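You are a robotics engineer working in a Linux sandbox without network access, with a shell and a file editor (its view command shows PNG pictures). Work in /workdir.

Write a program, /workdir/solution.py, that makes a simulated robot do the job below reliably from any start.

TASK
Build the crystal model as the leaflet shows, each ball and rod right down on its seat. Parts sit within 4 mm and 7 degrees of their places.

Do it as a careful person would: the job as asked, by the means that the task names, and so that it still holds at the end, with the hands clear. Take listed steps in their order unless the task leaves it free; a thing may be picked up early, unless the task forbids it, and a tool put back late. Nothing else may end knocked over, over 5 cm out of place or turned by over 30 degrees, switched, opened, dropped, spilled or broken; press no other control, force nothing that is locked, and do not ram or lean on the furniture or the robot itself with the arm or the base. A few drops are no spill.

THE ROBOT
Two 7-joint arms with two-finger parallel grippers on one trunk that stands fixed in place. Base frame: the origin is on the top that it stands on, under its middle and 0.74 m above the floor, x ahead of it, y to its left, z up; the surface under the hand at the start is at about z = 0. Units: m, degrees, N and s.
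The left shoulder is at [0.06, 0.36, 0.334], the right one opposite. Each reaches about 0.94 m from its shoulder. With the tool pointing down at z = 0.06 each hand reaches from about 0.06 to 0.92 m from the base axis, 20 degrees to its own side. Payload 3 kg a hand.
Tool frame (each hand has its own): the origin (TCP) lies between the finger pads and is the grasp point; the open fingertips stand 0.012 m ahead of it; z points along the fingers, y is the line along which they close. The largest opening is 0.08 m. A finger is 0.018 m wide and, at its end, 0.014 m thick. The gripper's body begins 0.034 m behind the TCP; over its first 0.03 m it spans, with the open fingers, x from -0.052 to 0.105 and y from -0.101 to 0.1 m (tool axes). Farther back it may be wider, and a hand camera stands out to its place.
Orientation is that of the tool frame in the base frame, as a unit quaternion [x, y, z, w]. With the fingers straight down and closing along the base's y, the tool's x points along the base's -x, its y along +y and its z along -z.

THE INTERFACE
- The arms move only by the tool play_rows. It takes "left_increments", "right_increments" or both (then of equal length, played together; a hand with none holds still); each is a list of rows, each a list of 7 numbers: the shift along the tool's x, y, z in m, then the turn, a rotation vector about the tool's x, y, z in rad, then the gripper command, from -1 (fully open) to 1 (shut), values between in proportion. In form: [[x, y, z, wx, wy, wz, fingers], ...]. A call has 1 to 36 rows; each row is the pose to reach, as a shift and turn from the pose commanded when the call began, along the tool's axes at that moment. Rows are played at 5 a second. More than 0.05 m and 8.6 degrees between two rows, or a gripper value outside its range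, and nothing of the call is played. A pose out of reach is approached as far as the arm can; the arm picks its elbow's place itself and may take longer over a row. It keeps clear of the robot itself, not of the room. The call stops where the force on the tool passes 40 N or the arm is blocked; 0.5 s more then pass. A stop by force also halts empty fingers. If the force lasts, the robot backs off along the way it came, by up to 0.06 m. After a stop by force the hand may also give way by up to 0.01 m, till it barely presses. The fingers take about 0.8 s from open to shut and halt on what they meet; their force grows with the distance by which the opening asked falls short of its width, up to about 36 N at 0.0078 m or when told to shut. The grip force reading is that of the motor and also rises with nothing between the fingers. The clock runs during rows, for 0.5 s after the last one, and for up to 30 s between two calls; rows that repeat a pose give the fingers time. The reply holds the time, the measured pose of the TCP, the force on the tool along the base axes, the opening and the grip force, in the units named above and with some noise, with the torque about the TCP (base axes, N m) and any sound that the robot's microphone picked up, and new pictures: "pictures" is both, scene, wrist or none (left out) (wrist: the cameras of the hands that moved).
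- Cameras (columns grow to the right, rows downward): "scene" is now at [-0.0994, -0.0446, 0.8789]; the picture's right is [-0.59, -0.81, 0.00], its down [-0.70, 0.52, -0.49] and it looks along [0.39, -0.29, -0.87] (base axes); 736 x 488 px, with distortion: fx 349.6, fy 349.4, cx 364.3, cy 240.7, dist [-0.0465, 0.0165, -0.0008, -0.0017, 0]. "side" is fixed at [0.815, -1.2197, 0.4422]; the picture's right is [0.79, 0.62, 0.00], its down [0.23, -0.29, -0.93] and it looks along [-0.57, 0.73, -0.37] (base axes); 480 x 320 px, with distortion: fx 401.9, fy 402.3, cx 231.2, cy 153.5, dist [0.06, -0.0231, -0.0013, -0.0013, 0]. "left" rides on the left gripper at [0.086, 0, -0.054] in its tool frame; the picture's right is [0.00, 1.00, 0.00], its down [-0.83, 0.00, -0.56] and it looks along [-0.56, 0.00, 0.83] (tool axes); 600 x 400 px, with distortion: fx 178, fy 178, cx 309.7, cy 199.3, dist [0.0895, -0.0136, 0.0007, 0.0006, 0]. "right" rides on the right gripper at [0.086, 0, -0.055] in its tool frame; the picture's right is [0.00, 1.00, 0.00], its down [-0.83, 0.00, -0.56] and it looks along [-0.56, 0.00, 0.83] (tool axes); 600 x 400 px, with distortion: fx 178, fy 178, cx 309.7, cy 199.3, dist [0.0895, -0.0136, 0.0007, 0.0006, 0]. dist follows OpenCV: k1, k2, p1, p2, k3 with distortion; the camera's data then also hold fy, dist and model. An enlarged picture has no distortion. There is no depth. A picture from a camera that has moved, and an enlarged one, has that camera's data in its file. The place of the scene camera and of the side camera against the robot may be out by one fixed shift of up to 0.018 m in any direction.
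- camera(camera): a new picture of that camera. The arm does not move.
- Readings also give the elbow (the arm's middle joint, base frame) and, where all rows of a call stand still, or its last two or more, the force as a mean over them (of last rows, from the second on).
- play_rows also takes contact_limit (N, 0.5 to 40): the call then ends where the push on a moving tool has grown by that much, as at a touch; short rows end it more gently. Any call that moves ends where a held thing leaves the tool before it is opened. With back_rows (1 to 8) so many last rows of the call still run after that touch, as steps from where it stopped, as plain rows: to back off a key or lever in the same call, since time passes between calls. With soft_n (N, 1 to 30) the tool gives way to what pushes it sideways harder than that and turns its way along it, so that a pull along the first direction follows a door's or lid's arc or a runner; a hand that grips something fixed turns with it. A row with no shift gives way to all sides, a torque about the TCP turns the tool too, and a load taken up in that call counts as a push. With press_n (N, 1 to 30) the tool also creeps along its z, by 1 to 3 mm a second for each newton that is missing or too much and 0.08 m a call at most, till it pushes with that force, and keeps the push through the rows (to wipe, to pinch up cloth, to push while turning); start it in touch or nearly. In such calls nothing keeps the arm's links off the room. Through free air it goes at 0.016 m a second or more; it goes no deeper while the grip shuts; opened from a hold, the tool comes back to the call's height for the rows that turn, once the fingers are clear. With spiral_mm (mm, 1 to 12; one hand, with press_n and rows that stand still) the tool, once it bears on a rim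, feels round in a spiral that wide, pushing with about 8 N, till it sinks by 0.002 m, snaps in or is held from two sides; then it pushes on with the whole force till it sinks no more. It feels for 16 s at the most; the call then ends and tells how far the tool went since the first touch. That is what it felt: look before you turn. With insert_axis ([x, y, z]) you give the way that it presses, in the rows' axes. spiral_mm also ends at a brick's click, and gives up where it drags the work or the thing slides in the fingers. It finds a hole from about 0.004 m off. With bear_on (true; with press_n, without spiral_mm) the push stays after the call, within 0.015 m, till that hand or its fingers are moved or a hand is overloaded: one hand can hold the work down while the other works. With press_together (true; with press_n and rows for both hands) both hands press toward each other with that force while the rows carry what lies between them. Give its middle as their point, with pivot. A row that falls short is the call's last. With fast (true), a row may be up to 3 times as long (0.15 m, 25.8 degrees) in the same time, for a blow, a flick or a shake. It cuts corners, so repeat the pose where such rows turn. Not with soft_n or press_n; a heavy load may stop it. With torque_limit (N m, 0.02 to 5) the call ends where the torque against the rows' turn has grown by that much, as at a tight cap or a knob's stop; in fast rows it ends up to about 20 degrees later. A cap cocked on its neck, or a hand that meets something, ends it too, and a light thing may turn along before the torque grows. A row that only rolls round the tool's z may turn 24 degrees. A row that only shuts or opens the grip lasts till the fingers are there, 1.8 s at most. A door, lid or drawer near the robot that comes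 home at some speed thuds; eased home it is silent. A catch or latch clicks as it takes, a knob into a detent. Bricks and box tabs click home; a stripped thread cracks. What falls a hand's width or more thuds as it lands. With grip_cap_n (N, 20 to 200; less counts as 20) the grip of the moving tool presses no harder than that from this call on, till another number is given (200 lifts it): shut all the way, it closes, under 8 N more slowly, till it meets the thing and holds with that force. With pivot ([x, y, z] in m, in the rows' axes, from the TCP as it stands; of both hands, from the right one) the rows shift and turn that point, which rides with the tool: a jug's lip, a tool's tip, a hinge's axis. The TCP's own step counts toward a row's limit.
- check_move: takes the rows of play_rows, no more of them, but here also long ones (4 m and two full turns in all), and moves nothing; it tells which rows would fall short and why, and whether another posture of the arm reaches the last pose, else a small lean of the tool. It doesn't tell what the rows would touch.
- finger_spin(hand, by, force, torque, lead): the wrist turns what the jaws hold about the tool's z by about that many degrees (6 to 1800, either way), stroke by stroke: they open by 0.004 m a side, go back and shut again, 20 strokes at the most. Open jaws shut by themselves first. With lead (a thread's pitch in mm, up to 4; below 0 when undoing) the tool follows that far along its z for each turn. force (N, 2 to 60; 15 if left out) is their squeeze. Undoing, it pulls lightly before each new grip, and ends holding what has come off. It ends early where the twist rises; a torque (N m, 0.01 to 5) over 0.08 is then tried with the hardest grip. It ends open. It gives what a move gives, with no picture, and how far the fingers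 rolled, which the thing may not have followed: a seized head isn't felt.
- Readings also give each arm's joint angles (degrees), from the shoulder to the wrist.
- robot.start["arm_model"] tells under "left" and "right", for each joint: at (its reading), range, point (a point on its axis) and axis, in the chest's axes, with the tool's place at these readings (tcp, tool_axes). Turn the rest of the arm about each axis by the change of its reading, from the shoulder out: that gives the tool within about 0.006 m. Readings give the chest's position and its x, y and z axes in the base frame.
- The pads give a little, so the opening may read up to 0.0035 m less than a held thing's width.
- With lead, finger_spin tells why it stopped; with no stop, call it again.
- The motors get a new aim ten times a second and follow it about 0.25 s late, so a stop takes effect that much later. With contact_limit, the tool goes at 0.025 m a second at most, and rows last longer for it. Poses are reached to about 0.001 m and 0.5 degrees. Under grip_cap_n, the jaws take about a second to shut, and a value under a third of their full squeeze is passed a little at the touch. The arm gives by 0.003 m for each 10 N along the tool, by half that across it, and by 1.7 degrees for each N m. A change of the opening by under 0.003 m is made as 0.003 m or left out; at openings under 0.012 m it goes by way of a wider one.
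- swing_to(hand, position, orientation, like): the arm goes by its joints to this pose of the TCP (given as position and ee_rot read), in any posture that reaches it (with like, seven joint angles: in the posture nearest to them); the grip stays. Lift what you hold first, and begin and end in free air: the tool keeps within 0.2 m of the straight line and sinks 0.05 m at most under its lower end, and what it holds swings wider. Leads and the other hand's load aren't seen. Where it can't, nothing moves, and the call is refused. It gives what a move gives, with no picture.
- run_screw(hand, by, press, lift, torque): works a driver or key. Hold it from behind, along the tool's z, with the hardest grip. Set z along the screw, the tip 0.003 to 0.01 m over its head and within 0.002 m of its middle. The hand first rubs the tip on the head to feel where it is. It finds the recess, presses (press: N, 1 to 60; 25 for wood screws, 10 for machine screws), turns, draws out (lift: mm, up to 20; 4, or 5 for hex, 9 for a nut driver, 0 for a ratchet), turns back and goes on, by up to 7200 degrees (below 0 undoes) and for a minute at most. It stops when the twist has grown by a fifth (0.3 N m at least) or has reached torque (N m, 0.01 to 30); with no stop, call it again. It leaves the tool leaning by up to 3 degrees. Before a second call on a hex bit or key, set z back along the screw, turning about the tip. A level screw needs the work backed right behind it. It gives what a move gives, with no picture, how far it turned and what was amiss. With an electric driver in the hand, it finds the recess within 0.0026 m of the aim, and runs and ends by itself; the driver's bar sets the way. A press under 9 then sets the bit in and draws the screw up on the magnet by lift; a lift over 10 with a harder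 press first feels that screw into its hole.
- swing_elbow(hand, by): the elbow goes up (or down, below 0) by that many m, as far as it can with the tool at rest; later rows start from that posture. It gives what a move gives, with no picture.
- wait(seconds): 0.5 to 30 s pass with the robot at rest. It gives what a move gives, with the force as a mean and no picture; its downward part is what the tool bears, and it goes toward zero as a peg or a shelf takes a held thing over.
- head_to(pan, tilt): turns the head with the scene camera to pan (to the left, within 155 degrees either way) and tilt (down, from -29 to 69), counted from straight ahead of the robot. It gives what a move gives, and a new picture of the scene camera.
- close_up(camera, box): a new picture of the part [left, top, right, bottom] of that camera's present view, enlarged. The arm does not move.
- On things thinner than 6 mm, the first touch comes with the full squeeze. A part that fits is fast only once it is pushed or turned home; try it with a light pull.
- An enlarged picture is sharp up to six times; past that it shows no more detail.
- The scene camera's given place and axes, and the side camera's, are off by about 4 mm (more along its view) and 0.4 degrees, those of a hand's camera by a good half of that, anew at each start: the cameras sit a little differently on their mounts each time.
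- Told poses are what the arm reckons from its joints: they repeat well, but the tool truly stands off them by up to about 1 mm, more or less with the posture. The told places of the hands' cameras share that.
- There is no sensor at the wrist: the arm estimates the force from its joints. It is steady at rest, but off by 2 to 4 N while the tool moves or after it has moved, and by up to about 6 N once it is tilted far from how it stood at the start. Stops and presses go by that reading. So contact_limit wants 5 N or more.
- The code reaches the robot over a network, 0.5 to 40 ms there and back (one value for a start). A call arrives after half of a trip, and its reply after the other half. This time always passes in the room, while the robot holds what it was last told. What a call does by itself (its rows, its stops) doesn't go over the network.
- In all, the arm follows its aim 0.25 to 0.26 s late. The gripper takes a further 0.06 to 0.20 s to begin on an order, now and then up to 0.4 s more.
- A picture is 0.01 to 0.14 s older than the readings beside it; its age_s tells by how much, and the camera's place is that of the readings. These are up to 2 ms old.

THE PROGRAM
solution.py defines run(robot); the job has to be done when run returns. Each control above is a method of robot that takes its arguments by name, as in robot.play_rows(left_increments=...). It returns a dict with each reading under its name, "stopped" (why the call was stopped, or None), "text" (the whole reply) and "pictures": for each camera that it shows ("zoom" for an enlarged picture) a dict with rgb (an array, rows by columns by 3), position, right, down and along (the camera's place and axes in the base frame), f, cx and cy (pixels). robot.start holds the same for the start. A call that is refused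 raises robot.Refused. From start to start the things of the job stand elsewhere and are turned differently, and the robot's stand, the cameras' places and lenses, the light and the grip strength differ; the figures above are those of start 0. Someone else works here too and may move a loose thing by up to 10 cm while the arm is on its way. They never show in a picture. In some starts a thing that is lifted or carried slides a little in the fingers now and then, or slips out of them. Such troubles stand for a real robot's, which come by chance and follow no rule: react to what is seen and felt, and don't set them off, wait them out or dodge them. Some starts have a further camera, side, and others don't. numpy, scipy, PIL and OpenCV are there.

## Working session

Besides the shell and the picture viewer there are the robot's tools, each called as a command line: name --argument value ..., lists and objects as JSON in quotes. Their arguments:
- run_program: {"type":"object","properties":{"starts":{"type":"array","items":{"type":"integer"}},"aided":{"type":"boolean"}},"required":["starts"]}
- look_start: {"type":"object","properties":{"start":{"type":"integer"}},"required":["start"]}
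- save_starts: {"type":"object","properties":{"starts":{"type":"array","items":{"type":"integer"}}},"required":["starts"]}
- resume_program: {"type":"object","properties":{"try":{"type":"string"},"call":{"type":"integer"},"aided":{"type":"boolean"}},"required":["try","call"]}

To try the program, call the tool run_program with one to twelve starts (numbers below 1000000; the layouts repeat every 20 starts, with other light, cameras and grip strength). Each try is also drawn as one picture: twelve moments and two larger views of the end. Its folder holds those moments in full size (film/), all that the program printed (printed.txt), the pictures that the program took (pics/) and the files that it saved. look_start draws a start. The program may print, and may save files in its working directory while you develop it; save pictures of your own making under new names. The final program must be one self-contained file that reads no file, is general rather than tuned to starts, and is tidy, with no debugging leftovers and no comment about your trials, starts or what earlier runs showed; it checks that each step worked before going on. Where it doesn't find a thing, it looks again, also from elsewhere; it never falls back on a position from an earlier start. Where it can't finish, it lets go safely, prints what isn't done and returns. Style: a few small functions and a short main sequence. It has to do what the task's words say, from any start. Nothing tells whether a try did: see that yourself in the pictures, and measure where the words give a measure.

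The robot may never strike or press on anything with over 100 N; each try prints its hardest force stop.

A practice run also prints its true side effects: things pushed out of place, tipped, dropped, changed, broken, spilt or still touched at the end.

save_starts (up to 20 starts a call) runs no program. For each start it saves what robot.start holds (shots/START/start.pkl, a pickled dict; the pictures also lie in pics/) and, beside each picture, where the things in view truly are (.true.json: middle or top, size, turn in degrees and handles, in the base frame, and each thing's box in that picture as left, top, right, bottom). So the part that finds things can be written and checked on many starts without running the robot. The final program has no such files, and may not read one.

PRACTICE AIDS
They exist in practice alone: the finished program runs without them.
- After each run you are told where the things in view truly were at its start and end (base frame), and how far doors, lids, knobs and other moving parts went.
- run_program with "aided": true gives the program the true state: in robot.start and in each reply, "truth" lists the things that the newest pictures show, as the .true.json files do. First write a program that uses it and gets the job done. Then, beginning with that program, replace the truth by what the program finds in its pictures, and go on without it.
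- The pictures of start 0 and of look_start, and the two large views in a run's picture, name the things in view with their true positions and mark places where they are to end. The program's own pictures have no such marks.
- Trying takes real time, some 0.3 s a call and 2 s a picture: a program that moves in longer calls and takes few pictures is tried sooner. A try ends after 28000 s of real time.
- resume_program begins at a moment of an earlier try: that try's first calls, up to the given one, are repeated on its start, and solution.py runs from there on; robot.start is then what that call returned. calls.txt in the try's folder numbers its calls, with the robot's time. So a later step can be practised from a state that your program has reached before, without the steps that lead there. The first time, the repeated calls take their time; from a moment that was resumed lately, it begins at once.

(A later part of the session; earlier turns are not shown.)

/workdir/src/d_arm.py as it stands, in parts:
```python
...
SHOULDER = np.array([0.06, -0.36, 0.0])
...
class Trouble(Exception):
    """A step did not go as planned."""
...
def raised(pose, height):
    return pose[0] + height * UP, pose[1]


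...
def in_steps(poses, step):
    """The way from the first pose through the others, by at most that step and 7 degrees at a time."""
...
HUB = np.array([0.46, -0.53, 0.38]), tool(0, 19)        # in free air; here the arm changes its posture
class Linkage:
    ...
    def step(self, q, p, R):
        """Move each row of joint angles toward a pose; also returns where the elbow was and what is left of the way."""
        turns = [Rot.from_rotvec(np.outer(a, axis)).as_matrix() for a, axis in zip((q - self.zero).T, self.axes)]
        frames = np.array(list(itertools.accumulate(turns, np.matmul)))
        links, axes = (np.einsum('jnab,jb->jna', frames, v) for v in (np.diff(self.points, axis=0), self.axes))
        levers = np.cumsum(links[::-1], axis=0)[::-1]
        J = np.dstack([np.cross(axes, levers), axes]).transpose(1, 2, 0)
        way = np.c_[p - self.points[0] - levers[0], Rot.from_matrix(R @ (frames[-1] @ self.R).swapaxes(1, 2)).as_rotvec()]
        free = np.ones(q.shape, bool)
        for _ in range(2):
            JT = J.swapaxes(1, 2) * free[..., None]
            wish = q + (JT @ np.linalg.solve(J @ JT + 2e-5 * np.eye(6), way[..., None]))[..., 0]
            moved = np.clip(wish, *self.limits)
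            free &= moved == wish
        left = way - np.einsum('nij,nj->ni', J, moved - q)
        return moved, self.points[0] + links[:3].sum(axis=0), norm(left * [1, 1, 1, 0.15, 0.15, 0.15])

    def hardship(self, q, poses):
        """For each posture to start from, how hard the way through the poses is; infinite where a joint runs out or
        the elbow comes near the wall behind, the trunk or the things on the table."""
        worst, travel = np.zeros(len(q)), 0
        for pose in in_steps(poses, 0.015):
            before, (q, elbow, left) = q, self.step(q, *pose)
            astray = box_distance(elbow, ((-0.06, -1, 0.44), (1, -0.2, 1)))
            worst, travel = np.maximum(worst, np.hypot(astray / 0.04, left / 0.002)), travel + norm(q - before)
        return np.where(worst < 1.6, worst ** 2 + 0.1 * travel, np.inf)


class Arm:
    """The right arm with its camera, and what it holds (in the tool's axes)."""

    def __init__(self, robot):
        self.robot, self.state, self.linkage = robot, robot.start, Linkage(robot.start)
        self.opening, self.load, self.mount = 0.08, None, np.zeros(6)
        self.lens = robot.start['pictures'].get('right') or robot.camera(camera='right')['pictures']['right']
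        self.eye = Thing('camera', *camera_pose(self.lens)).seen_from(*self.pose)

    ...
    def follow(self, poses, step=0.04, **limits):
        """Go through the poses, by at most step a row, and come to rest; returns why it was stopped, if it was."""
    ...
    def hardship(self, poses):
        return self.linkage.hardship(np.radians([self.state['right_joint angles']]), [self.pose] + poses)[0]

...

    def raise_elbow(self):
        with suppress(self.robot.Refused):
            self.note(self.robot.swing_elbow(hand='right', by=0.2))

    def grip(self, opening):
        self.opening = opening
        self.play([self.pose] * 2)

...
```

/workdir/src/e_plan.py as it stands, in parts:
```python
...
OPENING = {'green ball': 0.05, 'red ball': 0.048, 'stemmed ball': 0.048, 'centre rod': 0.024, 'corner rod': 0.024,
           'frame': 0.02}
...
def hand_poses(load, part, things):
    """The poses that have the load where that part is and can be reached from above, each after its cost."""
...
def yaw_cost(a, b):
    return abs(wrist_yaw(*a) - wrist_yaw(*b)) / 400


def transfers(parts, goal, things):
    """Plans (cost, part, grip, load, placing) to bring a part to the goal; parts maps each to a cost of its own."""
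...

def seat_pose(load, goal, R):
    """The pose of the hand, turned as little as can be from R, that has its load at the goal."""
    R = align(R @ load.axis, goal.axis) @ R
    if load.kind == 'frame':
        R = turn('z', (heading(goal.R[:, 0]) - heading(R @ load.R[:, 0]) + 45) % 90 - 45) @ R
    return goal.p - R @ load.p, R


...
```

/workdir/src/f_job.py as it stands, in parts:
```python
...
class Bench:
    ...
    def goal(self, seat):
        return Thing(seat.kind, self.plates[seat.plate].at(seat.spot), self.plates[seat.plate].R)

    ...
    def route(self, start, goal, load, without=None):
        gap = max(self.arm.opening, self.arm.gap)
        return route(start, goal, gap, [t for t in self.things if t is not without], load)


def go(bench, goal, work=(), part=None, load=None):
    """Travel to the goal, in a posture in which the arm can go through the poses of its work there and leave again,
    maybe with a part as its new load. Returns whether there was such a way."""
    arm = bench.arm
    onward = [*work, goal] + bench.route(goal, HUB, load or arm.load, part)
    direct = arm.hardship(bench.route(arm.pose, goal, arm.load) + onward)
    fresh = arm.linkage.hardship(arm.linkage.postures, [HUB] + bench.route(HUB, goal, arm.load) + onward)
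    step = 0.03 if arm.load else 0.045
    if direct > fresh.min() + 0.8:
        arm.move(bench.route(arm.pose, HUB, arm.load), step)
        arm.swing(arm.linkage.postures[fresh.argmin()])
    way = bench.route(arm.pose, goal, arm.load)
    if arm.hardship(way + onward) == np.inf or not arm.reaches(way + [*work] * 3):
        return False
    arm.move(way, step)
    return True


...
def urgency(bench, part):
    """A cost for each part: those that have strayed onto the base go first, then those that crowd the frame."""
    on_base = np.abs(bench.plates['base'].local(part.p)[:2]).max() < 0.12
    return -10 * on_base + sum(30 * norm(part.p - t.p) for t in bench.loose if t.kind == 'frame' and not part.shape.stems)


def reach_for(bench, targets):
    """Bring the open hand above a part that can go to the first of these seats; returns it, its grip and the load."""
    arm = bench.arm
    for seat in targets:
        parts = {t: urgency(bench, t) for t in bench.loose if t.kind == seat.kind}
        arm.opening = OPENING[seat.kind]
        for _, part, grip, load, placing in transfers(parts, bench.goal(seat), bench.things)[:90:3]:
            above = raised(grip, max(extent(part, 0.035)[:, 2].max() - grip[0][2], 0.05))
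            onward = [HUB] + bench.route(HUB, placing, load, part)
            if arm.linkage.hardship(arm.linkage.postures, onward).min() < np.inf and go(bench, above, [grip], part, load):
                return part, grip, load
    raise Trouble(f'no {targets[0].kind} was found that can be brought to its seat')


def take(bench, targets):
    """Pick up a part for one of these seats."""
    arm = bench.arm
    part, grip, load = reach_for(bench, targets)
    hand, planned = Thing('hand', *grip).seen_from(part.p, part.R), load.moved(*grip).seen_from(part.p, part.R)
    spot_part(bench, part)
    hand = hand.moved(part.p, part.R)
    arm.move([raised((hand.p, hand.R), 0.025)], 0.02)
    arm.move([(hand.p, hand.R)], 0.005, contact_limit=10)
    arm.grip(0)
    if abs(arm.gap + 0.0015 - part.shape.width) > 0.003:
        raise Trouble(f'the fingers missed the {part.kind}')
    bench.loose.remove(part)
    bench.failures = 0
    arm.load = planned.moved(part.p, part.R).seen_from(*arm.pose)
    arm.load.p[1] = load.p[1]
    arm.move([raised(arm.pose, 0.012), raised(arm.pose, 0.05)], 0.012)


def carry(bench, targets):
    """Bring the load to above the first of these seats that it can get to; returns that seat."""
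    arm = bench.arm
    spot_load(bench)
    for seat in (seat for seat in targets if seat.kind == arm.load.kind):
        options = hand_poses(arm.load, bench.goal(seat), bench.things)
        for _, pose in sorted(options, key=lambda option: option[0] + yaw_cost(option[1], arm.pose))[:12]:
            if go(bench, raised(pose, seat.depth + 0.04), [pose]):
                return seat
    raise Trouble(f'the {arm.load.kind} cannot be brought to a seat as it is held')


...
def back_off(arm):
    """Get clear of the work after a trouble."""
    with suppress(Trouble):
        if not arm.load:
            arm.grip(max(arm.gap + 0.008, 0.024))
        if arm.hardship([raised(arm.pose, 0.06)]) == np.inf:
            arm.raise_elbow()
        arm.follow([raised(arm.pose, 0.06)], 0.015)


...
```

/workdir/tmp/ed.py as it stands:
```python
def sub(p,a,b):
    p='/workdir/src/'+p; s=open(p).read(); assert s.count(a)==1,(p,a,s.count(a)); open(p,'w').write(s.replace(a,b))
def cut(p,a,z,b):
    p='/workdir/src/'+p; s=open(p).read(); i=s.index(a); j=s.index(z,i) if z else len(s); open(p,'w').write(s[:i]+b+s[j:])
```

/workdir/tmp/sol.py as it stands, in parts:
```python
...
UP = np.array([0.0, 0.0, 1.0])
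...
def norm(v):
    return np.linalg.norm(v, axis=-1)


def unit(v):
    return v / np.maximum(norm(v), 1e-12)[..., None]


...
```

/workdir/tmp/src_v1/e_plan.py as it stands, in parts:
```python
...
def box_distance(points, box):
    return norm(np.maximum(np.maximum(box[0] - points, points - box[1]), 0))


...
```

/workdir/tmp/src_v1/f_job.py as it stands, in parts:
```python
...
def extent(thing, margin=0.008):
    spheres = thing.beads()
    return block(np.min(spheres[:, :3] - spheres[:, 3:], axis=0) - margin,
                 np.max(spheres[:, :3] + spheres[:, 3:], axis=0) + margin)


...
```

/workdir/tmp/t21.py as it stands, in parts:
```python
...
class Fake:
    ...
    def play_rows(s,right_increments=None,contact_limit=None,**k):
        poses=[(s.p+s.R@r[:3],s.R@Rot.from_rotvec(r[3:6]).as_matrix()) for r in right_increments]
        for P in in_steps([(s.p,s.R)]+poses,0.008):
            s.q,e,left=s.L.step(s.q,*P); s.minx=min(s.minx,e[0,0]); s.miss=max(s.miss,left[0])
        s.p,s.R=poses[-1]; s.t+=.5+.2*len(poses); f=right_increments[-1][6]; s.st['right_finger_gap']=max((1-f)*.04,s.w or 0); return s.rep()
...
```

resume_program --try "018_start19" --call 151

```text
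start 19: the program ran to its end; ended at 177 s after 8 calls; force stops 0; side effects: cell ba6 is still touched; picture: runs/019_start19/film.png
truly, at the start (base frame, m): crystal model base middle [0.26, -0.492, 0.018], turned 18.0 degrees; green ball middle [0.395, -0.883, 0.025], turned 90.0 degrees; green ball middle [0.395, -0.829, 0.025], turned 90.0 degrees; green ball middle [0.395, -0.721, 0.025], turned 90.0 degrees; green ball middle [0.395, -0.667, 0.025], turned 90.0 degrees; green ball middle [0.34, -0.883, 0.025], turned 90.0 degrees; green ball middle [0.34, -0.775, 0.025], turned 90.0 degrees; green ball middle [0.34, -0.721, 0.025], turned 90.0 degrees; green ball middle [0.34, -0.667, 0.025], turned 90.0 degrees; red ball middle [0.395, -0.775, 0.025], turned 90.0 degrees; red ball middle [0.34, -0.829, 0.025], turned 90.0 degrees; square frame middle [0.222, -0.775, 0.021], turned 90.0 degrees; stemmed red ball middle [0.335, -0.32, 0.073], turned 90.0 degrees; corner rod middle [0.215, -0.32, 0.075], turned 90.0 degrees; stemmed red ball middle [0.335, -0.26, 0.073], turned 90.0 degrees; corner rod middle [0.215, -0.26, 0.075], turned 90.0 degrees
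truly, at the end (base frame, m): crystal model base middle [0.26, -0.492, 0.018], turned 18.0 degrees; green ball middle [0.395, -0.883, 0.025], turned 90.0 degrees; green ball middle [0.395, -0.829, 0.025], turned 90.0 degrees; green ball middle [0.395, -0.721, 0.025], turned 90.0 degrees; green ball middle [0.395, -0.667, 0.025], turned 90.0 degrees; green ball middle [0.172, -0.447, 0.041], turned 171.0 degrees; green ball middle [0.305, -0.404, 0.041], turned 170.0 degrees; green ball middle [0.214, -0.581, 0.063], turned 130.0 degrees; green ball middle [0.34, -0.667, 0.025], turned 90.0 degrees; red ball middle [0.395, -0.775, 0.025], turned 90.0 degrees; red ball middle [0.26, -0.492, 0.041], turned 122.0 degrees; square frame middle [0.222, -0.775, 0.021], turned 90.0 degrees; stemmed red ball middle [0.335, -0.32, 0.073], turned 90.0 degrees; corner rod middle [0.215, -0.32, 0.075], turned 90.0 degrees; stemmed red ball middle [0.335, -0.26, 0.073], turned 90.0 degrees; corner rod middle [0.215, -0.26, 0.075], turned 90.0 degrees
up right hand would fall short: row 1, 2, 3 (row 1: the arm would meet the robot's body; short by 0.01 m and 0.0 degrees; another posture of the arm reaches the last pose)
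up+out right hand would fall short: row 1, 2, 3 (row 1: the arm would meet the robot's body; short by 0.01 m and 0.0 degrees; another posture of the arm reaches the last pose)
out every row is in reach
out+up every row is in reach
elbow 0.03 [ 0.2168 -0.5803  0.0652] [ 14.  -2. -76. 174. -32.  12. -30.] ['right hand out of reach, approached as far as the arm can: row 1']
up right hand would fall short: row 1, 2, 3 (row 1: the arm would meet the robot's body; short by 0.01 m and 0.0 degrees; another posture of the arm reaches the last pose)
elbow -0.03 [ 0.2168 -0.5803  0.0652] [ 14.  -2. -76. 174. -32.  12. -30.] ['right hand out of reach, approached as far as the arm can: row 1']
up right hand would fall short: row 1, 2, 3 (row 1: the arm would meet the robot's body; short by 0.01 m and 0.0 degrees; another posture of the arm reaches the last pose)
```

```bash
cd /workdir/tmp; python3 - <<'E'
from ed import *
sub('d_arm.py','''also returns where the elbow was and what is left of the way."""''','''also returns how tight it was for the arm."""''')
sub('d_arm.py','''        return moved, self.points[0] + links[:3].sum(axis=0), norm(left * [1, 1, 1, 0.15, 0.15, 0.15])
''','''        elbow, wrist = self.points[0] + links[:3].sum(axis=0), links[:5].sum(axis=0)
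        astray = box_distance(elbow, ((-0.06, -1, 0.44), (1, -0.2, 1)))
        folded = np.maximum(0.185 - np.minimum(norm(wrist - 0.07 * axes[1]), norm(wrist + 0.07 * axes[1])), 0)
        return moved, norm(np.c_[astray / 0.04, folded / 0.013, left[:, :3] / 0.002, left[:, 3:] / 0.013])
''')
cut('d_arm.py','''        """For each posture to start from''','class Arm','''        """For each posture to start from, how hard the way through the poses is. It is infinite where a joint runs out,
        the wrist comes near the shoulder, or the elbow near the wall behind, the trunk or the things on the table."""
        worst, travel = np.zeros(len(q)), 0
        for pose in in_steps(poses, 0.015):
            before, (q, tight) = q, self.step(q, *pose)
            worst, travel = np.maximum(worst, tight), travel + norm(q - before)
        return np.where(worst < 1.6, 2 * worst ** 2 + 0.1 * travel, np.inf)


''')
cut('d_arm.py','    def raise_elbow','    def grip','')
sub('e_plan.py','def seat_pose(','''def ranked(options, toil):
    """Options, each led by its cost, in the order of that plus their toil, which is only worked out as far as needed."""
    waiting = []
    for option in sorted(options, key=lambda option: option[0]):
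        waiting = sorted(waiting + [(option[0] + toil(*option), option)], key=lambda pair: pair[0])
        while waiting and waiting[0][0] < option[0] + 1.2:
            yield waiting.pop(0)[1]
    yield from (option for total, option in waiting if total < np.inf)


def seat_pose(''')
sub('f_job.py','''

def go(bench''','''
    def toil(self, pose, load, without=None):
        """How hard it is for the arm, in its best posture, to get to a pose and away again."""
        way, linkage = [HUB] + self.route(HUB, pose, load, without), self.arm.linkage
        return linkage.hardship(linkage.postures, way + way[::-1]).min()


def go(bench''')
cut('f_job.py','def reach_for','def take(','''def reach_for(bench, targets):
    """Bring the open hand above a part that can go to the first of these seats; returns it, its grip and the load."""
    def toil(_, part, grip, load, placing):
        return bench.toil(grip, load, part) + bench.toil(placing, load, part)

    for seat in targets:
        parts = {t: urgency(bench, t) for t in bench.loose if t.kind == seat.kind}
        bench.arm.opening = OPENING[seat.kind]
        for _, part, grip, load, _ in ranked(transfers(parts, bench.goal(seat), bench.things)[:150:3], toil):
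            above = raised(grip, max(extent(part, 0.035)[:, 2].max() - grip[0][2], 0.05))
            if go(bench, above, [grip], part, load):
                return part, grip, load
    raise Trouble(f'no {targets[0].kind} was found that can be brought to its seat')


''')
sub('f_job.py','''        options = hand_poses(arm.load, bench.goal(seat), bench.things)
        for _, pose in sorted(options, key=lambda option: option[0] + yaw_cost(option[1], arm.pose))[:12]:
''','''        options = [(cost + yaw_cost(pose, arm.pose), pose) for cost, pose in hand_poses(arm.load, bench.goal(seat), bench.things)]
        for _, pose in ranked(options, lambda _, pose: bench.toil(pose, arm.load)):
''')
sub('f_job.py','''        if arm.hardship([raised(arm.pose, 0.06)]) == np.inf:
            arm.raise_elbow()
        arm.follow([raised(arm.pose, 0.06)], 0.015)
''','''        p, R = arm.pose
        ways = (in_steps([(p, R), (p + 0.06 * UP + out * unit(p - SHOULDER) * [1, 1, 0], R)], 0.015) for out in (0, 0.015, 0.03, 0.06))
        for way in itertools.islice(filter(arm.reaches, ways), 1):
            arm.follow(way)
''')
E
cd ..; sed -i 's/s.q,e,left=s.L.step(s.q,\*P); s.minx=min(s.minx,e\[0,0\]); s.miss=max(s.miss,left\[0\])/s.q,w=s.L.step(s.q,*P); s.miss=max(s.miss,w[0]\/1e3)/; /^    if os.environ.get(.D.) and/,$d' tmp/t21.py; dev/mk.sh; (python3 tmp/t21.py 0 1 2 3 4 5 6 7 8 9 > tmp/o1.txt 2>&1 &  python3 tmp/t21.py 10 11 12 13 14 15 16 17 18 19 > tmp/o2.txt 2>&1; wait); cat tmp/o1.txt tmp/o2.txt | sed 's/minx 1.000 miss/tight/; s/5 6 5 3//' | cut -c1-170
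```

```text
1530 solution.py
0 cpu 37 t 552 swings 14 tight 1.2 built 20 
1 cpu 34 t 561 swings 13 tight 1.4 built 20 
2 cpu 33 t 523 swings 15 tight 0.9 built 20 
3 cpu 34 t 525 swings 12 tight 1.8 built 20 
4 cpu 32 t 550 swings 15 tight 0.4 built 20 
5 cpu 31 t 549 swings 15 tight 0.6 built 20 
6 cpu 30 t 542 swings 13 tight 1.3 built 20 
7 cpu 34 t 497 swings 8 tight 0.5 built 20 
8 cpu 31 t 505 swings 12 tight 0.3 built 20 
9 cpu 33 t 537 swings 12 tight 0.4 built 20 
10 cpu 36 t 518 swings 12 tight 0.4 built 20 
11 cpu 35 t 499 swings 11 tight 0.5 built 20 
12 cpu 35 t 524 swings 10 tight 0.6 built 20 
13 cpu 35 t 514 swings 11 tight 0.9 built 20 
14 cpu 32 t 520 swings 14 tight 0.8 built 20 
15 cpu 30 t 550 swings 14 tight 0.6 built 20 
16 cpu 35 t 518 swings 13 tight 1.4 built 19  [19] no green ball was found that can be brought to its seat [19] no green ball was found that can be brought to its seat [1
17 cpu 32 t 544 swings 14 tight 0.6 built 20 
18 cpu 33 t 484 swings 8 tight 0.7 built 20 
19 cpu 33 t 569 swings 19 tight 0.6 built 20 
```

```bash
cd /workdir; python3 dev/sum.py 018 0 1 15 11 | grep -v "out of reach\|set down" | cut -c1-260
```

```text
018_start0 elb -0.1  |S ?#6 ?#10 ?#14 ?#18 ?#22 ?#25 
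   [  78  101.4] (12.2,3.9) TROUBLE in put : the green ball has swung in the fingers
   |S ?#29 ?#32 ?#36 ?#40 gr ?#45 ?#48 ?#52 ?#56 re gr 
   [ 186  227.6] TROUBLE in take : the green ball slipped out of the fingers
   |S 
   #73 S {} built 3 ['stemmed ball (298.4 -200.2 121.7) tilt 59 head -87 ']
   [ 261  357.6] #74 SECOND stemmed ball (300.9 -200.7 117.4) tilt 0 head 0
   ?#81 gr ?#86 ?#89 ?#93 ?#97 gr ce 
   [ 357  464.0] TROUBLE in take : the stemmed ball is not where it was
   |S st 
   |S 
   |S 
   |S 
   |S 
   |S 
   |S 
   |S 
   |S 
   |S st st st co co co co ?#275 ?#278 ?#282 fr ?#290 ?#294 ?#298 gr ?#303 ?#306 ?#310 ?#314 re ?#324 gr gr gr |S 
   [1287 1628.1] END cpu 214
018_start1 elb -0.09  
   #2 S {} built 0 ['stemmed ball (332.1 -54.7 14.2) tilt 79 head 25 ']
   gr ?#13 ?#16 
   #19 S {} built 1 ['stemmed ball (331.4 -56.6 16.4) tilt 77 head 24 ']
   [ 111  190.2] REFUSED swing_to it found no way there; nothing moved
   [ 115  201.6] #20 SECOND stemmed ball (332.1 -57.5 16.1) tilt 91 head 24
   ?#22 ?#25 ?#29 
   #32 S {'stemmed ball': 1} built 1 []
   #33 S {} built 1 ['stemmed ball (331.3 -56.6 16.9) tilt 84 head 24 ']
   [ 192  323.7] #34 SECOND stemmed ball (331.9 -57.9 16.0) tilt 78 head 28
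   #35 S {} built 1 ['stemmed ball (332.0 -55.6 15.4) tilt 78 head 24 ']
   [ 231  402.7] #36 SECOND stemmed ball (331.9 -57.4 16.2) tilt 79 head 26
   ?#39 ?#42 ?#46 ?#50 re ?#55 ?#62 gr ?#67 ?#72 ?#76 gr ?#81 ?#86 ?#90 gr ce st st st(11.1,2.4) st co co co co fr gr ?#207 ?#210 ?#214 ?#218 re gr ?#231 ?#238 gr ?#243 gr |S 
   [ 862 1081.9] END cpu 136
018_start11 elb -0.07  |S gr ?#13 ?#16 ?#20 ?#24 re ?#29 ?#36 gr ?#41 ?#44 ?#48 ?#52 gr ?#62 gr ce st st st st co co co co fr gr ?#173 ?#176 ?#180 ?#184 re ?#189 ?#196 gr ?#202 ?#208 gr ?#218 gr |S 
   [ 642  662.9] END cpu 81
018_start15 elb -0.09  
   #2 S {} built 0 ['stemmed ball (361.2 -105.5 106.8) tilt 8 head -89 ']
   [  37   63.6] #3 SECOND stemmed ball (360.1 -103.9 101.7) tilt 0 head 0
   ?#7 gr gr ?#24 ?#27 
   |S ?#32 ?#35 ?#39 ?#43 re ?#49 ?#53 ?#57 gr ?#62 ?#69 gr ce st(13.2,2.0) st st st co co co co ?#170 ?#173 ?#177 fr(3.8,2.6) ?#190 gr gr ?#207 ?#210 ?#214 ?#218 re ?#223 ?#226 ?#232 gr ?#238 ?#242 ?#246 gr |S 
   [ 751  830.9] END cpu 103
```

```bash
cd /workdir; wc -l src/*.py; cat src/a_shapes.py src/b_vision.py
```

```text
  249 src/a_shapes.py
  191 src/b_vision.py
  239 src/c_find.py
  207 src/d_arm.py
  124 src/e_plan.py
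  425 src/f_job.py
 1435 total
"""Build the barium titanate model of the leaflet with the right arm and its hand camera.

Every thing is a known shape whose pose is fitted to its outline in enlarged pictures. The same shapes serve to
choose grips and ways that touch nothing else. Units are m, degrees and N; poses are in the robot's base frame.
"""
import itertools
from contextlib import suppress
from dataclasses import dataclass, field

import cv2
import numpy as np
from scipy.spatial.transform import Rotation as Rot

UP = np.array([0.0, 0.0, 1.0])


# ---------------------------------------------------------------- geometry

def norm(v):
    return np.linalg.norm(v, axis=-1)


def unit(v):
    return v / np.maximum(norm(v), 1e-12)[..., None]


def turn(axis, degrees):
    return Rot.from_euler(axis, degrees, degrees=True).as_matrix()


def angle(a, b):
    return np.degrees(np.arctan2(norm(np.cross(a, b)), np.sum(a * b, axis=-1)))


def heading(v):
    return np.degrees(np.arctan2(v[..., 1], v[..., 0]))


def align(a, b):
    """The smallest rotation that takes direction a to direction b."""
    return Rot.from_rotvec(unit(np.cross(a, b) + [1e-9, 0, 0]) * np.radians(angle(a, b))).as_matrix()


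def directions(step):
    """Directions about that many degrees apart, all round."""
    k = np.arange(int(41253 / step ** 2)) + 0.5
    z = 1 - 2 * k / len(k)
    return np.vstack([UP, np.c_[np.sqrt(1 - z * z) * np.cos(2.39996 * k), np.sqrt(1 - z * z) * np.sin(2.39996 * k), z]])


def spokes(ways, n):
    """n directions square to each of these ways."""
    first = unit(np.cross(ways, [0.3, 0.9, 0.1]))
    return np.stack([np.cos(a) * first + np.sin(a) * np.cross(ways, first) for a in np.arange(n) * 2 * np.pi / n], -2)


def lathe(profile, at=(0, 0), n=24):
    a = np.linspace(0, 2 * np.pi, n, endpoint=False)
    return np.vstack([np.c_[at[0] + r * np.cos(a), at[1] + r * np.sin(a), np.full(n, z)] for r, z in profile])


def globe(r, half):
    latitude = np.linspace(-1, 1, 25) * np.arcsin(half / r)
    return lathe(zip(r * np.cos(latitude), r * np.sin(latitude)), n=48)


def block(low, high):
    return np.array(list(itertools.product(*zip(low, high))), float)


def beads(a, b, r, step=0.006):
    """A row of spheres (x, y, z, radius) from a to b."""
    n = int(norm(np.subtract(b, a)) / step) + 2
    return np.c_[np.linspace(a, b, n), np.full(n, r)]


# ---------------------------------------------------------------- the kit

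@dataclass
class Shape:
    solids: list                # convex point clouds, each with its tone
    marks: list                 # flat figures, each with its tone and the way it faces along z
    beads: np.ndarray           # spheres that fill it, to keep clear of
    width: float = 0.0          # between the fingers
    foot: float = 0.0           # from its origin down to the end that goes onto the seat
    hold: float = 0.0           # from its origin up to where it is gripped
    colour: str = ''
    radius: float = 0.0         # of its ball
    stems: tuple = ()           # spans along z of bare shaft
    box: np.ndarray = None      # the low and high corner of a slab


def ball_shape(colour, r, flat=None):
    """A ball; one that is flat at this distance from its middle has a bore."""
    mouths = [(lathe([(0.0038, s * 0.0155)]), 'dark', s) for s in (1, -1) if flat]
    return Shape([(globe(r, flat or r), colour)], mouths, np.array([[0, 0, 0, r]]), 2 * r, flat or r, 0, colour, r)


def rod_shape(low, high, tips, colour='', r=0.0, hold=0.0):
    """A shaft from low to high with thinner tips of the given lengths, and maybe a ball at its origin."""
    solids, shoulders = [(lathe([(0.005, low), (0.005, high)]), 'metal')], []
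    for end, tip in zip((low, high), (-tips[0], tips[1])):
        if tip:
            profile = [(0.0035, end), (0.0035, end + tip - np.sign(tip) * 0.001), (0.0025, end + tip)]
            solids.append((lathe(profile), 'metal'))
            shoulders += [(lathe([(0.005, end)]), 'metal', np.sign(tip))] * bool(hold)
    filling = beads([0, 0, low - tips[0] + 0.005], [0, 0, high + tips[1] - 0.005], 0.005)
    if r:
        solids.append((globe(r, r), colour))
        filling = np.vstack([filling, [0, 0, 0, r]])
    stems = [(a, b) for a, b in ((low, -r), (r, high)) if b - a > 0.02]
    return Shape(solids, shoulders, filling, 0.01 if hold else 2 * r, tips[0] - low, hold, colour, r, stems)


def slab_shape(x, y, top, tone, holes=(), solids=(), filling=()):
    rim = np.array([(-x, -y, top), (x, -y, top), (x, y, top), (-x, y, top)])
    marks = [(rim, tone, 1)] + [(lathe([(0.004, top)], at), 'dark', 1) for at in holes]
    filling = np.vstack([beads(rim[i - 1], rim[i], -0.002, 0.012) for i in range(4)] + list(filling))
    return Shape(list(solids), marks, filling, box=np.array([(-x, -y, 0), (x, y, top)]))


def base_plate():
    pegs = [lathe([(0.0035, 0.024), (0.0035, 0.035), (0.0025, 0.036)], at) for at in CORNERS + MIDDLE]
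    collars = [lathe([(0.0075, BASE_TOP), (0.0075, 0.024)], at) for at in CORNERS + MIDDLE]
    return slab_shape(0.1, 0.1, BASE_TOP, 'light', EDGES, [(cloud, 'metal') for cloud in pegs + collars],
                [[[*at, z, 0.005] for at in CORNERS + MIDDLE for z in (0.025, 0.031)]])


def square_frame():
    ends = [(CORNERS[i - 1], CORNERS[i]) for i in range(4)]
    bars = [block([*np.minimum(a, b) - 0.0037, -0.0036], [*np.maximum(a, b) + 0.0037, 0.0036]) for a, b in ends]
    eyes = [lathe([(0.0095, -0.0039), (0.0095, 0.0039)], at) for at in CORNERS]
    filling = [beads([*a, 0], [*b, 0], 0.0055) for a, b in ends] + [[[*at, 0, 0.01] for at in CORNERS]]
    return Shape([(cloud, 'metal') for cloud in bars + eyes], [], np.vstack(filling), 0.008, 0.004)


CORNERS = [(0.07, 0.07), (-0.07, 0.07), (-0.07, -0.07), (0.07, -0.07)]
EDGES = [(0.07, 0), (0, 0.07), (-0.07, 0), (0, -0.07)]
MIDDLE = [(0, 0)]
RACK_HOLES = [(x, y) for x in (-0.06, 0.06) for y in (-0.09, -0.03, 0.03, 0.09)] + MIDDLE
RACK_TOP, TRAY_TOP, BASE_TOP, RAIL_TOP = 0.025, 0.008, 0.022, 0.017
SHAPES = {
    'green': ball_shape('green', 0.019),
    'red': ball_shape('red', 0.018),
    'blue': ball_shape('blue', 0.013),
    'green ball': ball_shape('green', 0.019, 0.0165),
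    'red ball': ball_shape('red', 0.018, 0.0165),
    'stemmed ball': rod_shape(-0.089, 0, (0.012, 0), 'red', 0.018),
    'centre rod': rod_shape(-0.0535, 0.0535, (0.014, 0.014), 'blue', 0.013, hold=0.041),
    'corner rod': rod_shape(-0.0495, 0.0495, (0.018, 0.018), hold=0.039),
    'frame': square_frame(),
    'base': base_plate(),
    'rack': slab_shape(0.09, 0.12, RACK_TOP, 'light', RACK_HOLES),
    'tray': slab_shape(0.145, 0.135, TRAY_TOP, 'wood',
                 filling=[beads((-0.14, y, 0.012), (0.02, y, 0.012), 0.003) for y in (-0.045, 0.045)]),
    'leaflet': slab_shape(0.14, 0.3, 0.1, 'light'),
}


@dataclass(frozen=True)
class Seat:
    kind: str
    spot: tuple                 # of the seated part's origin, in the axes of its plate
    depth: float                # how far the part sinks from its first touch
    plate: str


def seats(kind, spots, z, depth, plate='base'):
    return [Seat(kind, (*at, z), depth, plate) for at in spots]


LEAFLET = [
    seats('green ball', CORNERS, 0.0405, 0.012) + seats('red ball', MIDDLE, 0.0405, 0.012),
    seats('centre rod', MIDDLE, 0.1105, 0.014),
    seats('stemmed ball', EDGES, 0.111, 0.012),
    seats('corner rod', CORNERS, 0.1065, 0.018),
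    seats('frame', MIDDLE, 0.16, 0.018),
    seats('green ball', CORNERS, 0.1805, 0.01) + seats('red ball', MIDDLE, 0.1805, 0.014),
]
SPARE = [                       # where a part can be set down on the way
    *seats('stemmed ball', RACK_HOLES, 0.114, 0.012, 'rack'), *seats('corner rod', RACK_HOLES, 0.0745, 0.018, 'rack'),
    *seats('centre rod', RACK_HOLES, 0.0785, 0.014, 'rack'),
    *seats('frame', [(-0.058, 0)], 0.021, 0.008, 'tray')]


@dataclass(eq=False)
class Thing:
    kind: str
    p: np.ndarray
    R: np.ndarray = field(default_factory=lambda: np.eye(3))

    @property
    def shape(self):
        return SHAPES[self.kind]

    @property
    def axis(self):
        return self.R[:, 2]

    def at(self, local):
        return self.p + np.asarray(local) @ self.R.T

    def local(self, points):
        return (points - self.p) @ self.R

    def beads(self):
        return np.c_[self.at(self.shape.beads[:, :3]), self.shape.beads[:, 3]]

    def moved(self, p, R=np.eye(3)):
        """The same thing, carried along by a frame at p with axes R."""
        return Thing(self.kind, p + R @ self.p, R @ self.R)

    def turned(self, R):
        return Thing(self.kind, self.p, R @ self.R)

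    def copy(self):
        return self.turned(np.eye(3))

    def seen_from(self, p, R):
        return Thing(self.kind, (self.p - p) @ R, R.T @ self.R)


def extent(thing, margin=0.008):
    spheres = thing.beads()
    return block(np.min(spheres[:, :3] - spheres[:, 3:], axis=0) - margin,
                 np.max(spheres[:, :3] + spheres[:, 3:], axis=0) + margin)


def box_distance(points, box):
    return norm(np.maximum(np.maximum(box[0] - points, points - box[1]), 0))


def distance(a, b):
    """The room between two things; below 0 where the first cuts into the second."""
    own, other = a.beads(), b.beads()
    room = np.min(norm(own[:, None, :3] - other[:, :3]) - own[:, 3:] - other[:, 3])
    return room if b.shape.box is None else min(room, np.min(box_distance(b.local(own[:, :3]), b.shape.box) - own[:, 3]))


def hand_boxes(gap):
    """The gripper in its own axes, as pairs of low and high corners; the fingers come first."""
    w = gap / 2
    fingers = [((-0.009, w, -0.008), (0.009, w + 0.014, 0.012)), ((-0.011, w, -0.034), (0.011, w + 0.027, -0.008))]
    fingers += [((a[0], -b[1], a[2]), (b[0], -a[1], b[2])) for a, b in fingers]
    return np.array(fingers + [
        ((-0.023, -0.103, -0.05), (0.023, 0.103, -0.034)), ((-0.027, -0.103, -0.07), (0.027, 0.103, -0.05)),
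        ((-0.032, -0.103, -0.115), (0.032, 0.103, -0.07)), ((-0.053, -0.017, -0.086), (-0.029, 0.017, -0.043)),
        ((0.074, -0.014, -0.083), (0.11, 0.014, -0.047)), ((0.03, -0.01, -0.098), (0.08, 0.01, -0.066)),
        ((-0.045, -0.09, -0.165), (0.045, 0.045, -0.105)), ((-0.06, -0.06, -0.29), (0.06, 0.06, -0.165))])


# ---------------------------------------------------------------- pictures

# Weights of log red, green and blue that give more on a surface of that tone than beside it.
TINTS = {'green': (-0.5, 1, -0.5), 'red': (1, -1, 0), 'blue': (-0.5, -0.5, 1), 'wood': (1, -0.5, -0.5),
         'light': (1, 0, 0), 'dark': (-0.4, -0.4, -0.2), 'metal': (0, 0, 0)}
CHROMA = {'green': (-0.6, -0.42), 'red': (1.0, -0.08), 'blue': (-0.35, 0.53)}      # log red/green, log blue/green


def camera_pose(picture):
    axes = np.array([picture[k] for k in ('right', 'down', 'along')]).T
    return np.array(picture['position']), Rot.from_matrix(axes).as_matrix()


class View:
    """An undistorted picture. mount corrects the camera's told place: a shift and a turn in its own axes."""

    def __init__(self, picture, mount, fingers=()):
        soft = cv2.GaussianBlur(picture['rgb'].astype('f4'), (0, 0), 0.8)
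        self.root, self.log = np.sqrt(soft), np.log(soft + 4)
        self.size = np.array(soft.shape[1::-1])
        self.f, self.centre = picture['f'], np.array([picture['cx'], picture['cy']])
        self.told, self.fingers = camera_pose(picture), fingers
        self.remount(mount)

    def remount(self, mount):
        self.p = self.told[0] + self.told[1] @ mount[:3]
        self.R = self.told[1] @ Rot.from_rotvec(mount[3:]).as_matrix()

    def project(self, points):
        q = (points - self.p) @ self.R
        depth = np.maximum(q[..., 2], 0.005)
        return self.centre + self.f * q[..., :2] / depth[..., None], depth

    def rays(self, uv):
        return unit(np.c_[(uv - self.centre) / self.f, np.ones(len(uv))]) @ self.R.T

    def shows(self, uv, margin=3):
        return np.all((uv >= margin) & (uv <= self.size - 1 - margin), axis=-1)

    def tint(self, tone):
        return self.log @ np.float32(TINTS[tone])

    def patches(self, colour):
        chroma = self.log[..., ::2] - self.log[..., 1:2] + [0, 0.08]
        a, b = np.array(CHROMA[colour]) / norm(np.array(CHROMA[colour])) ** 2
        return (chroma @ [a, b] - 0.6 * np.abs(chroma @ [-b, a]) > 0.48).astype('u1')

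    def sample(self, image, uv):
        flat = uv.reshape(-1, 2).astype('f4')
        grid = np.resize(flat, (len(flat) // 1000 + 1, 1000, 2))
        values = cv2.remap(image, grid, None, cv2.INTER_LINEAR, borderMode=cv2.BORDER_REPLICATE)
        return values.reshape(-1, *image.shape[2:])[:len(flat)].reshape(uv.shape[:-1] + image.shape[2:])

    def hull(self, cloud):
        """The corners of a convex cloud's outline, in space and in the picture."""
        uv = self.project(cloud)[0]
        corners = cv2.convexHull(uv.astype('f4'), returnPoints=False).ravel()
        return cloud[corners], uv[corners]

    def cover(self, things):
        """A test of which points of a thing show in the picture, with these things and the fingers in the way."""
        nearest, owner = np.full(self.size[::-1], 9.0, 'f4'), np.full(self.size[::-1], -2, 'f4')
        clouds = [(i, t.at(cloud)) for i, t in enumerate(things) for cloud, _ in t.shape.solids]
        clouds = [(self.project(c)[1].min(), i, c) for i, c in clouds + [(-2, cloud) for cloud in self.fingers]]
        for depth, i, cloud in sorted((c for c in clouds if c[0] > 0.01), key=lambda c: -c[0]):
            corners = np.round(self.hull(cloud)[1]).astype('i4')
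            for image, value in ((nearest, float(depth)), (owner, i)):
                cv2.polylines(cv2.fillConvexPoly(image, corners, value), [corners], True, value, 4)
        slabs = [t for t in things if t.kind in ('base', 'rack')]

        def seen(thing, points):
            uv, depth = self.project(points)
            u, v = np.moveaxis(np.clip(np.round(uv), 0, self.size - 1).astype(int), -1, 0)
            own = owner[v, u] == (things.index(thing) if thing in things else -1)
            clear = self.shows(uv) & (own | (nearest[v, u] > depth))
            for slab in slabs:
                eye, q, (x, y, top) = slab.local(self.p), slab.local(points), slab.shape.box[1]
                crossing = eye + (q - eye) * (eye[2] - top) / np.maximum(eye[2] - q[..., 2:], 1e-6)
                clear &= (q[..., 2] > top - 0.001) | np.any(np.abs(crossing[..., :2]) > (x, y), axis=-1)
            return clear

        return seen

    def contrast(self, uv, normal, span):
        """How plainly an edge across the normal shows within span of each point, from 0 to 1."""
        along = normal[..., ::-1] * [1, -1]
        across, beside = (norm(self.sample(self.root, uv + span * d) - self.sample(self.root, uv - span * d))
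                          for d in (normal, along))
        plain = np.maximum(across - beside, 0)
        return plain / (plain + 0.6)

    def edges(self, uv, normal, reach, tints):
        """How far along its normal the likeliest edge lies from each point, and its strength."""
        t = np.arange(-np.ceil(reach) - 1, np.ceil(reach) + 1.1, 0.5)
        lines = uv[:, None] + t[:, None] * normal[:, None]
        along = (normal[:, ::-1] * [1, -1])[:, None]
        profile = sum(self.sample(self.root, lines + k * along) for k in (-1.5, 0, 1.5)) / 3
        slope = profile[:, 2:] - profile[:, :-2]
        strength = norm(slope) * (np.sum(slope / (profile[:, 1:-1] + 1) * tints[:, None], axis=2) <= 0)
        before, here, after = strength[:, :-2], strength[:, 1:-1], strength[:, 2:]
        merit = (here >= before) * (here > after) * here / (here + 0.8) * np.exp(-(t[2:-2] / reach) ** 2)
        best = np.arange(len(uv)), merit.argmax(axis=1)
        bend = np.maximum(2 * here[best] - before[best] - after[best], 1e-6)
        offset = t[2:-2][best[1]] + np.clip(0.25 * (after[best] - before[best]) / bend, -0.25, 0.25)
        return offset, here[best] * (merit[best] > 0)


def within(polygon, uv, margin=0.0):
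    sides = unit(np.roll(polygon, -1, axis=0) - polygon)[:, ::-1] * [1, -1]
    return np.max(uv @ sides.T - np.sum(sides * polygon, axis=1), axis=1) < margin


def outline(view, thing, seen):
    """Rows for the visible points of a thing's outline and marks: place, normal in the picture, tone and piece."""
    shape, rows = thing.shape, [np.zeros((0, 7))]
    hulls = [(cloud[:, 2].mean(), view.hull(thing.at(cloud))[1]) for cloud, _ in shape.solids]
    for i, (cloud, tone, side) in enumerate([(*solid, 0) for solid in shape.solids] + shape.marks):
        if side and shape.box is None and side * unit(view.p - thing.at(cloud[0])) @ thing.axis < 0.3:
            continue
        points, corners = view.hull(thing.at(cloud))
        depth = view.project(points)[1]
        if depth.max() < 0.02 or np.any(corners.min(axis=0) > view.size) or np.any(corners.max(axis=0) < 0):
            continue
        sides = np.roll(points, -1, axis=0) - points
        ends = np.r_[0, np.cumsum(norm(sides))]
        s = np.linspace(0, ends[-1], int(np.clip(ends[-1] * view.f / depth.mean() / 4, 16, 300)), endpoint=False)
        k = np.searchsorted(ends, s, 'right') - 1
        P = points[k] + (s - ends[k])[:, None] * unit(sides)[k]
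        uv, keep = view.project(P)[0], seen(thing, P)
        for j, (z, hull) in enumerate(hulls):
            if j != i and side * (z - cloud[0, 2]) >= 0:
                keep &= ~within(hull, uv, 1.0)
        normal = unit(view.project(P + 0.001 * unit(sides)[k])[0] - uv)[:, ::-1] * [1, -1]
        rows.append(np.c_[P, normal, np.tile([list(TINTS).index(tone), i], (len(P), 1))][keep])
    return np.vstack(rows)


def edge_equations(view, things, seen, reach, near):
    """For each outline point: its edge's offset and the reach in pixels, its weight, piece, and how motions shift it."""
    rows = np.vstack([outline(view, thing, seen) + np.eye(7)[6] * 100 * i for i, thing in enumerate(things)])
    if near is not None:
        rows = rows[norm(rows[:, :3] - near) < 0.026]
    if len(rows) < 8:
        return None
    P, normal, tones = rows[:, :3], rows[:, 3:5], np.eye(len(TINTS))[rows[:, 5].astype(int)]
    uv, depth = view.project(P)
    zoom, piece = view.f / depth, rows[:, 6].astype(int)
    reach = max(1.5, reach * np.median(zoom))
    offset, strength = view.edges(uv, normal, reach, tones @ list(TINTS.values()))
    weight = np.clip(strength / 0.3 - 0.5, 0, 1) * 15 / (np.bincount(piece)[piece] + 30) / (0.16 + (0.00015 * zoom) ** 2)
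    slant = np.sum((uv - view.centre) * normal, axis=1) / view.f
    push = (np.c_[normal, -slant] * zoom[:, None]) @ view.R.T
    effect = np.c_[push, np.cross(P - things[0].p, push), -push @ view.R, -np.cross(P - view.p, push) @ view.R,
                   tones * zoom[:, None]]
    return offset, np.full(len(P), reach), weight, piece, effect


def fit(things, views, scene, shift, twist, reach=0.003, axes=np.eye(3), mount=None, near=None):
    """Move things, as one body, onto their edges in the views; return the share of their outline that lies on one.

    shift (m) and twist (degrees) tell how far they may be off along and about the axes. A given mount is refined too.
    Where near is given, only the outline close to that point counts. The edges of each tone may all lie a little
    inside or outside, as shiny rims do. In the share, small pieces count almost as much as large ones.
    """
    covers = [view.cover(scene) for view in views]
    spread = np.r_[np.ones(3) * shift, np.ones(3) * np.radians(twist),
                   np.repeat([0.0025, 0.004], 3) * (mount is not None), np.full(len(TINTS), 0.00015)]
    scale = np.diag(spread)
    scale[:6, :6] = np.kron(np.eye(2), axes) * spread[:6]
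    total = 0 * spread
    for width in np.geomspace(reach, 0.0004, 7):
        found = [e for e in (edge_equations(v, things, seen, width, near) for v, seen in zip(views, covers)) if e]
        if not found:
            return 0.0
        offset, pixels, weight, piece, effect = (np.concatenate(column) for column in zip(*found))
        effect, step = effect @ scale, 0 * spread
        for _ in range(6):
            miss = offset - effect @ step
            w = weight / (1 + (miss / (0.35 * pixels)) ** 2) ** 2
            step = np.linalg.solve(effect.T * w @ effect + np.eye(len(step)), effect.T * w @ offset - total)
        total[:12], motion = total[:12] + step[:12], scale @ step
        pivot, R = things[0].p, Rot.from_rotvec(motion[3:6]).as_matrix()
        for thing in things:
            thing.p, thing.R = pivot + motion[:3] + R @ (thing.p - pivot), R @ thing.R
        if mount is not None:
            mount += motion[6:12]
            for view in views:
                view.remount(mount)
    return np.average((weight > 0) & (np.abs(miss) < 0.6 * pixels), weights=1 / (np.bincount(piece)[piece] + 20))
```

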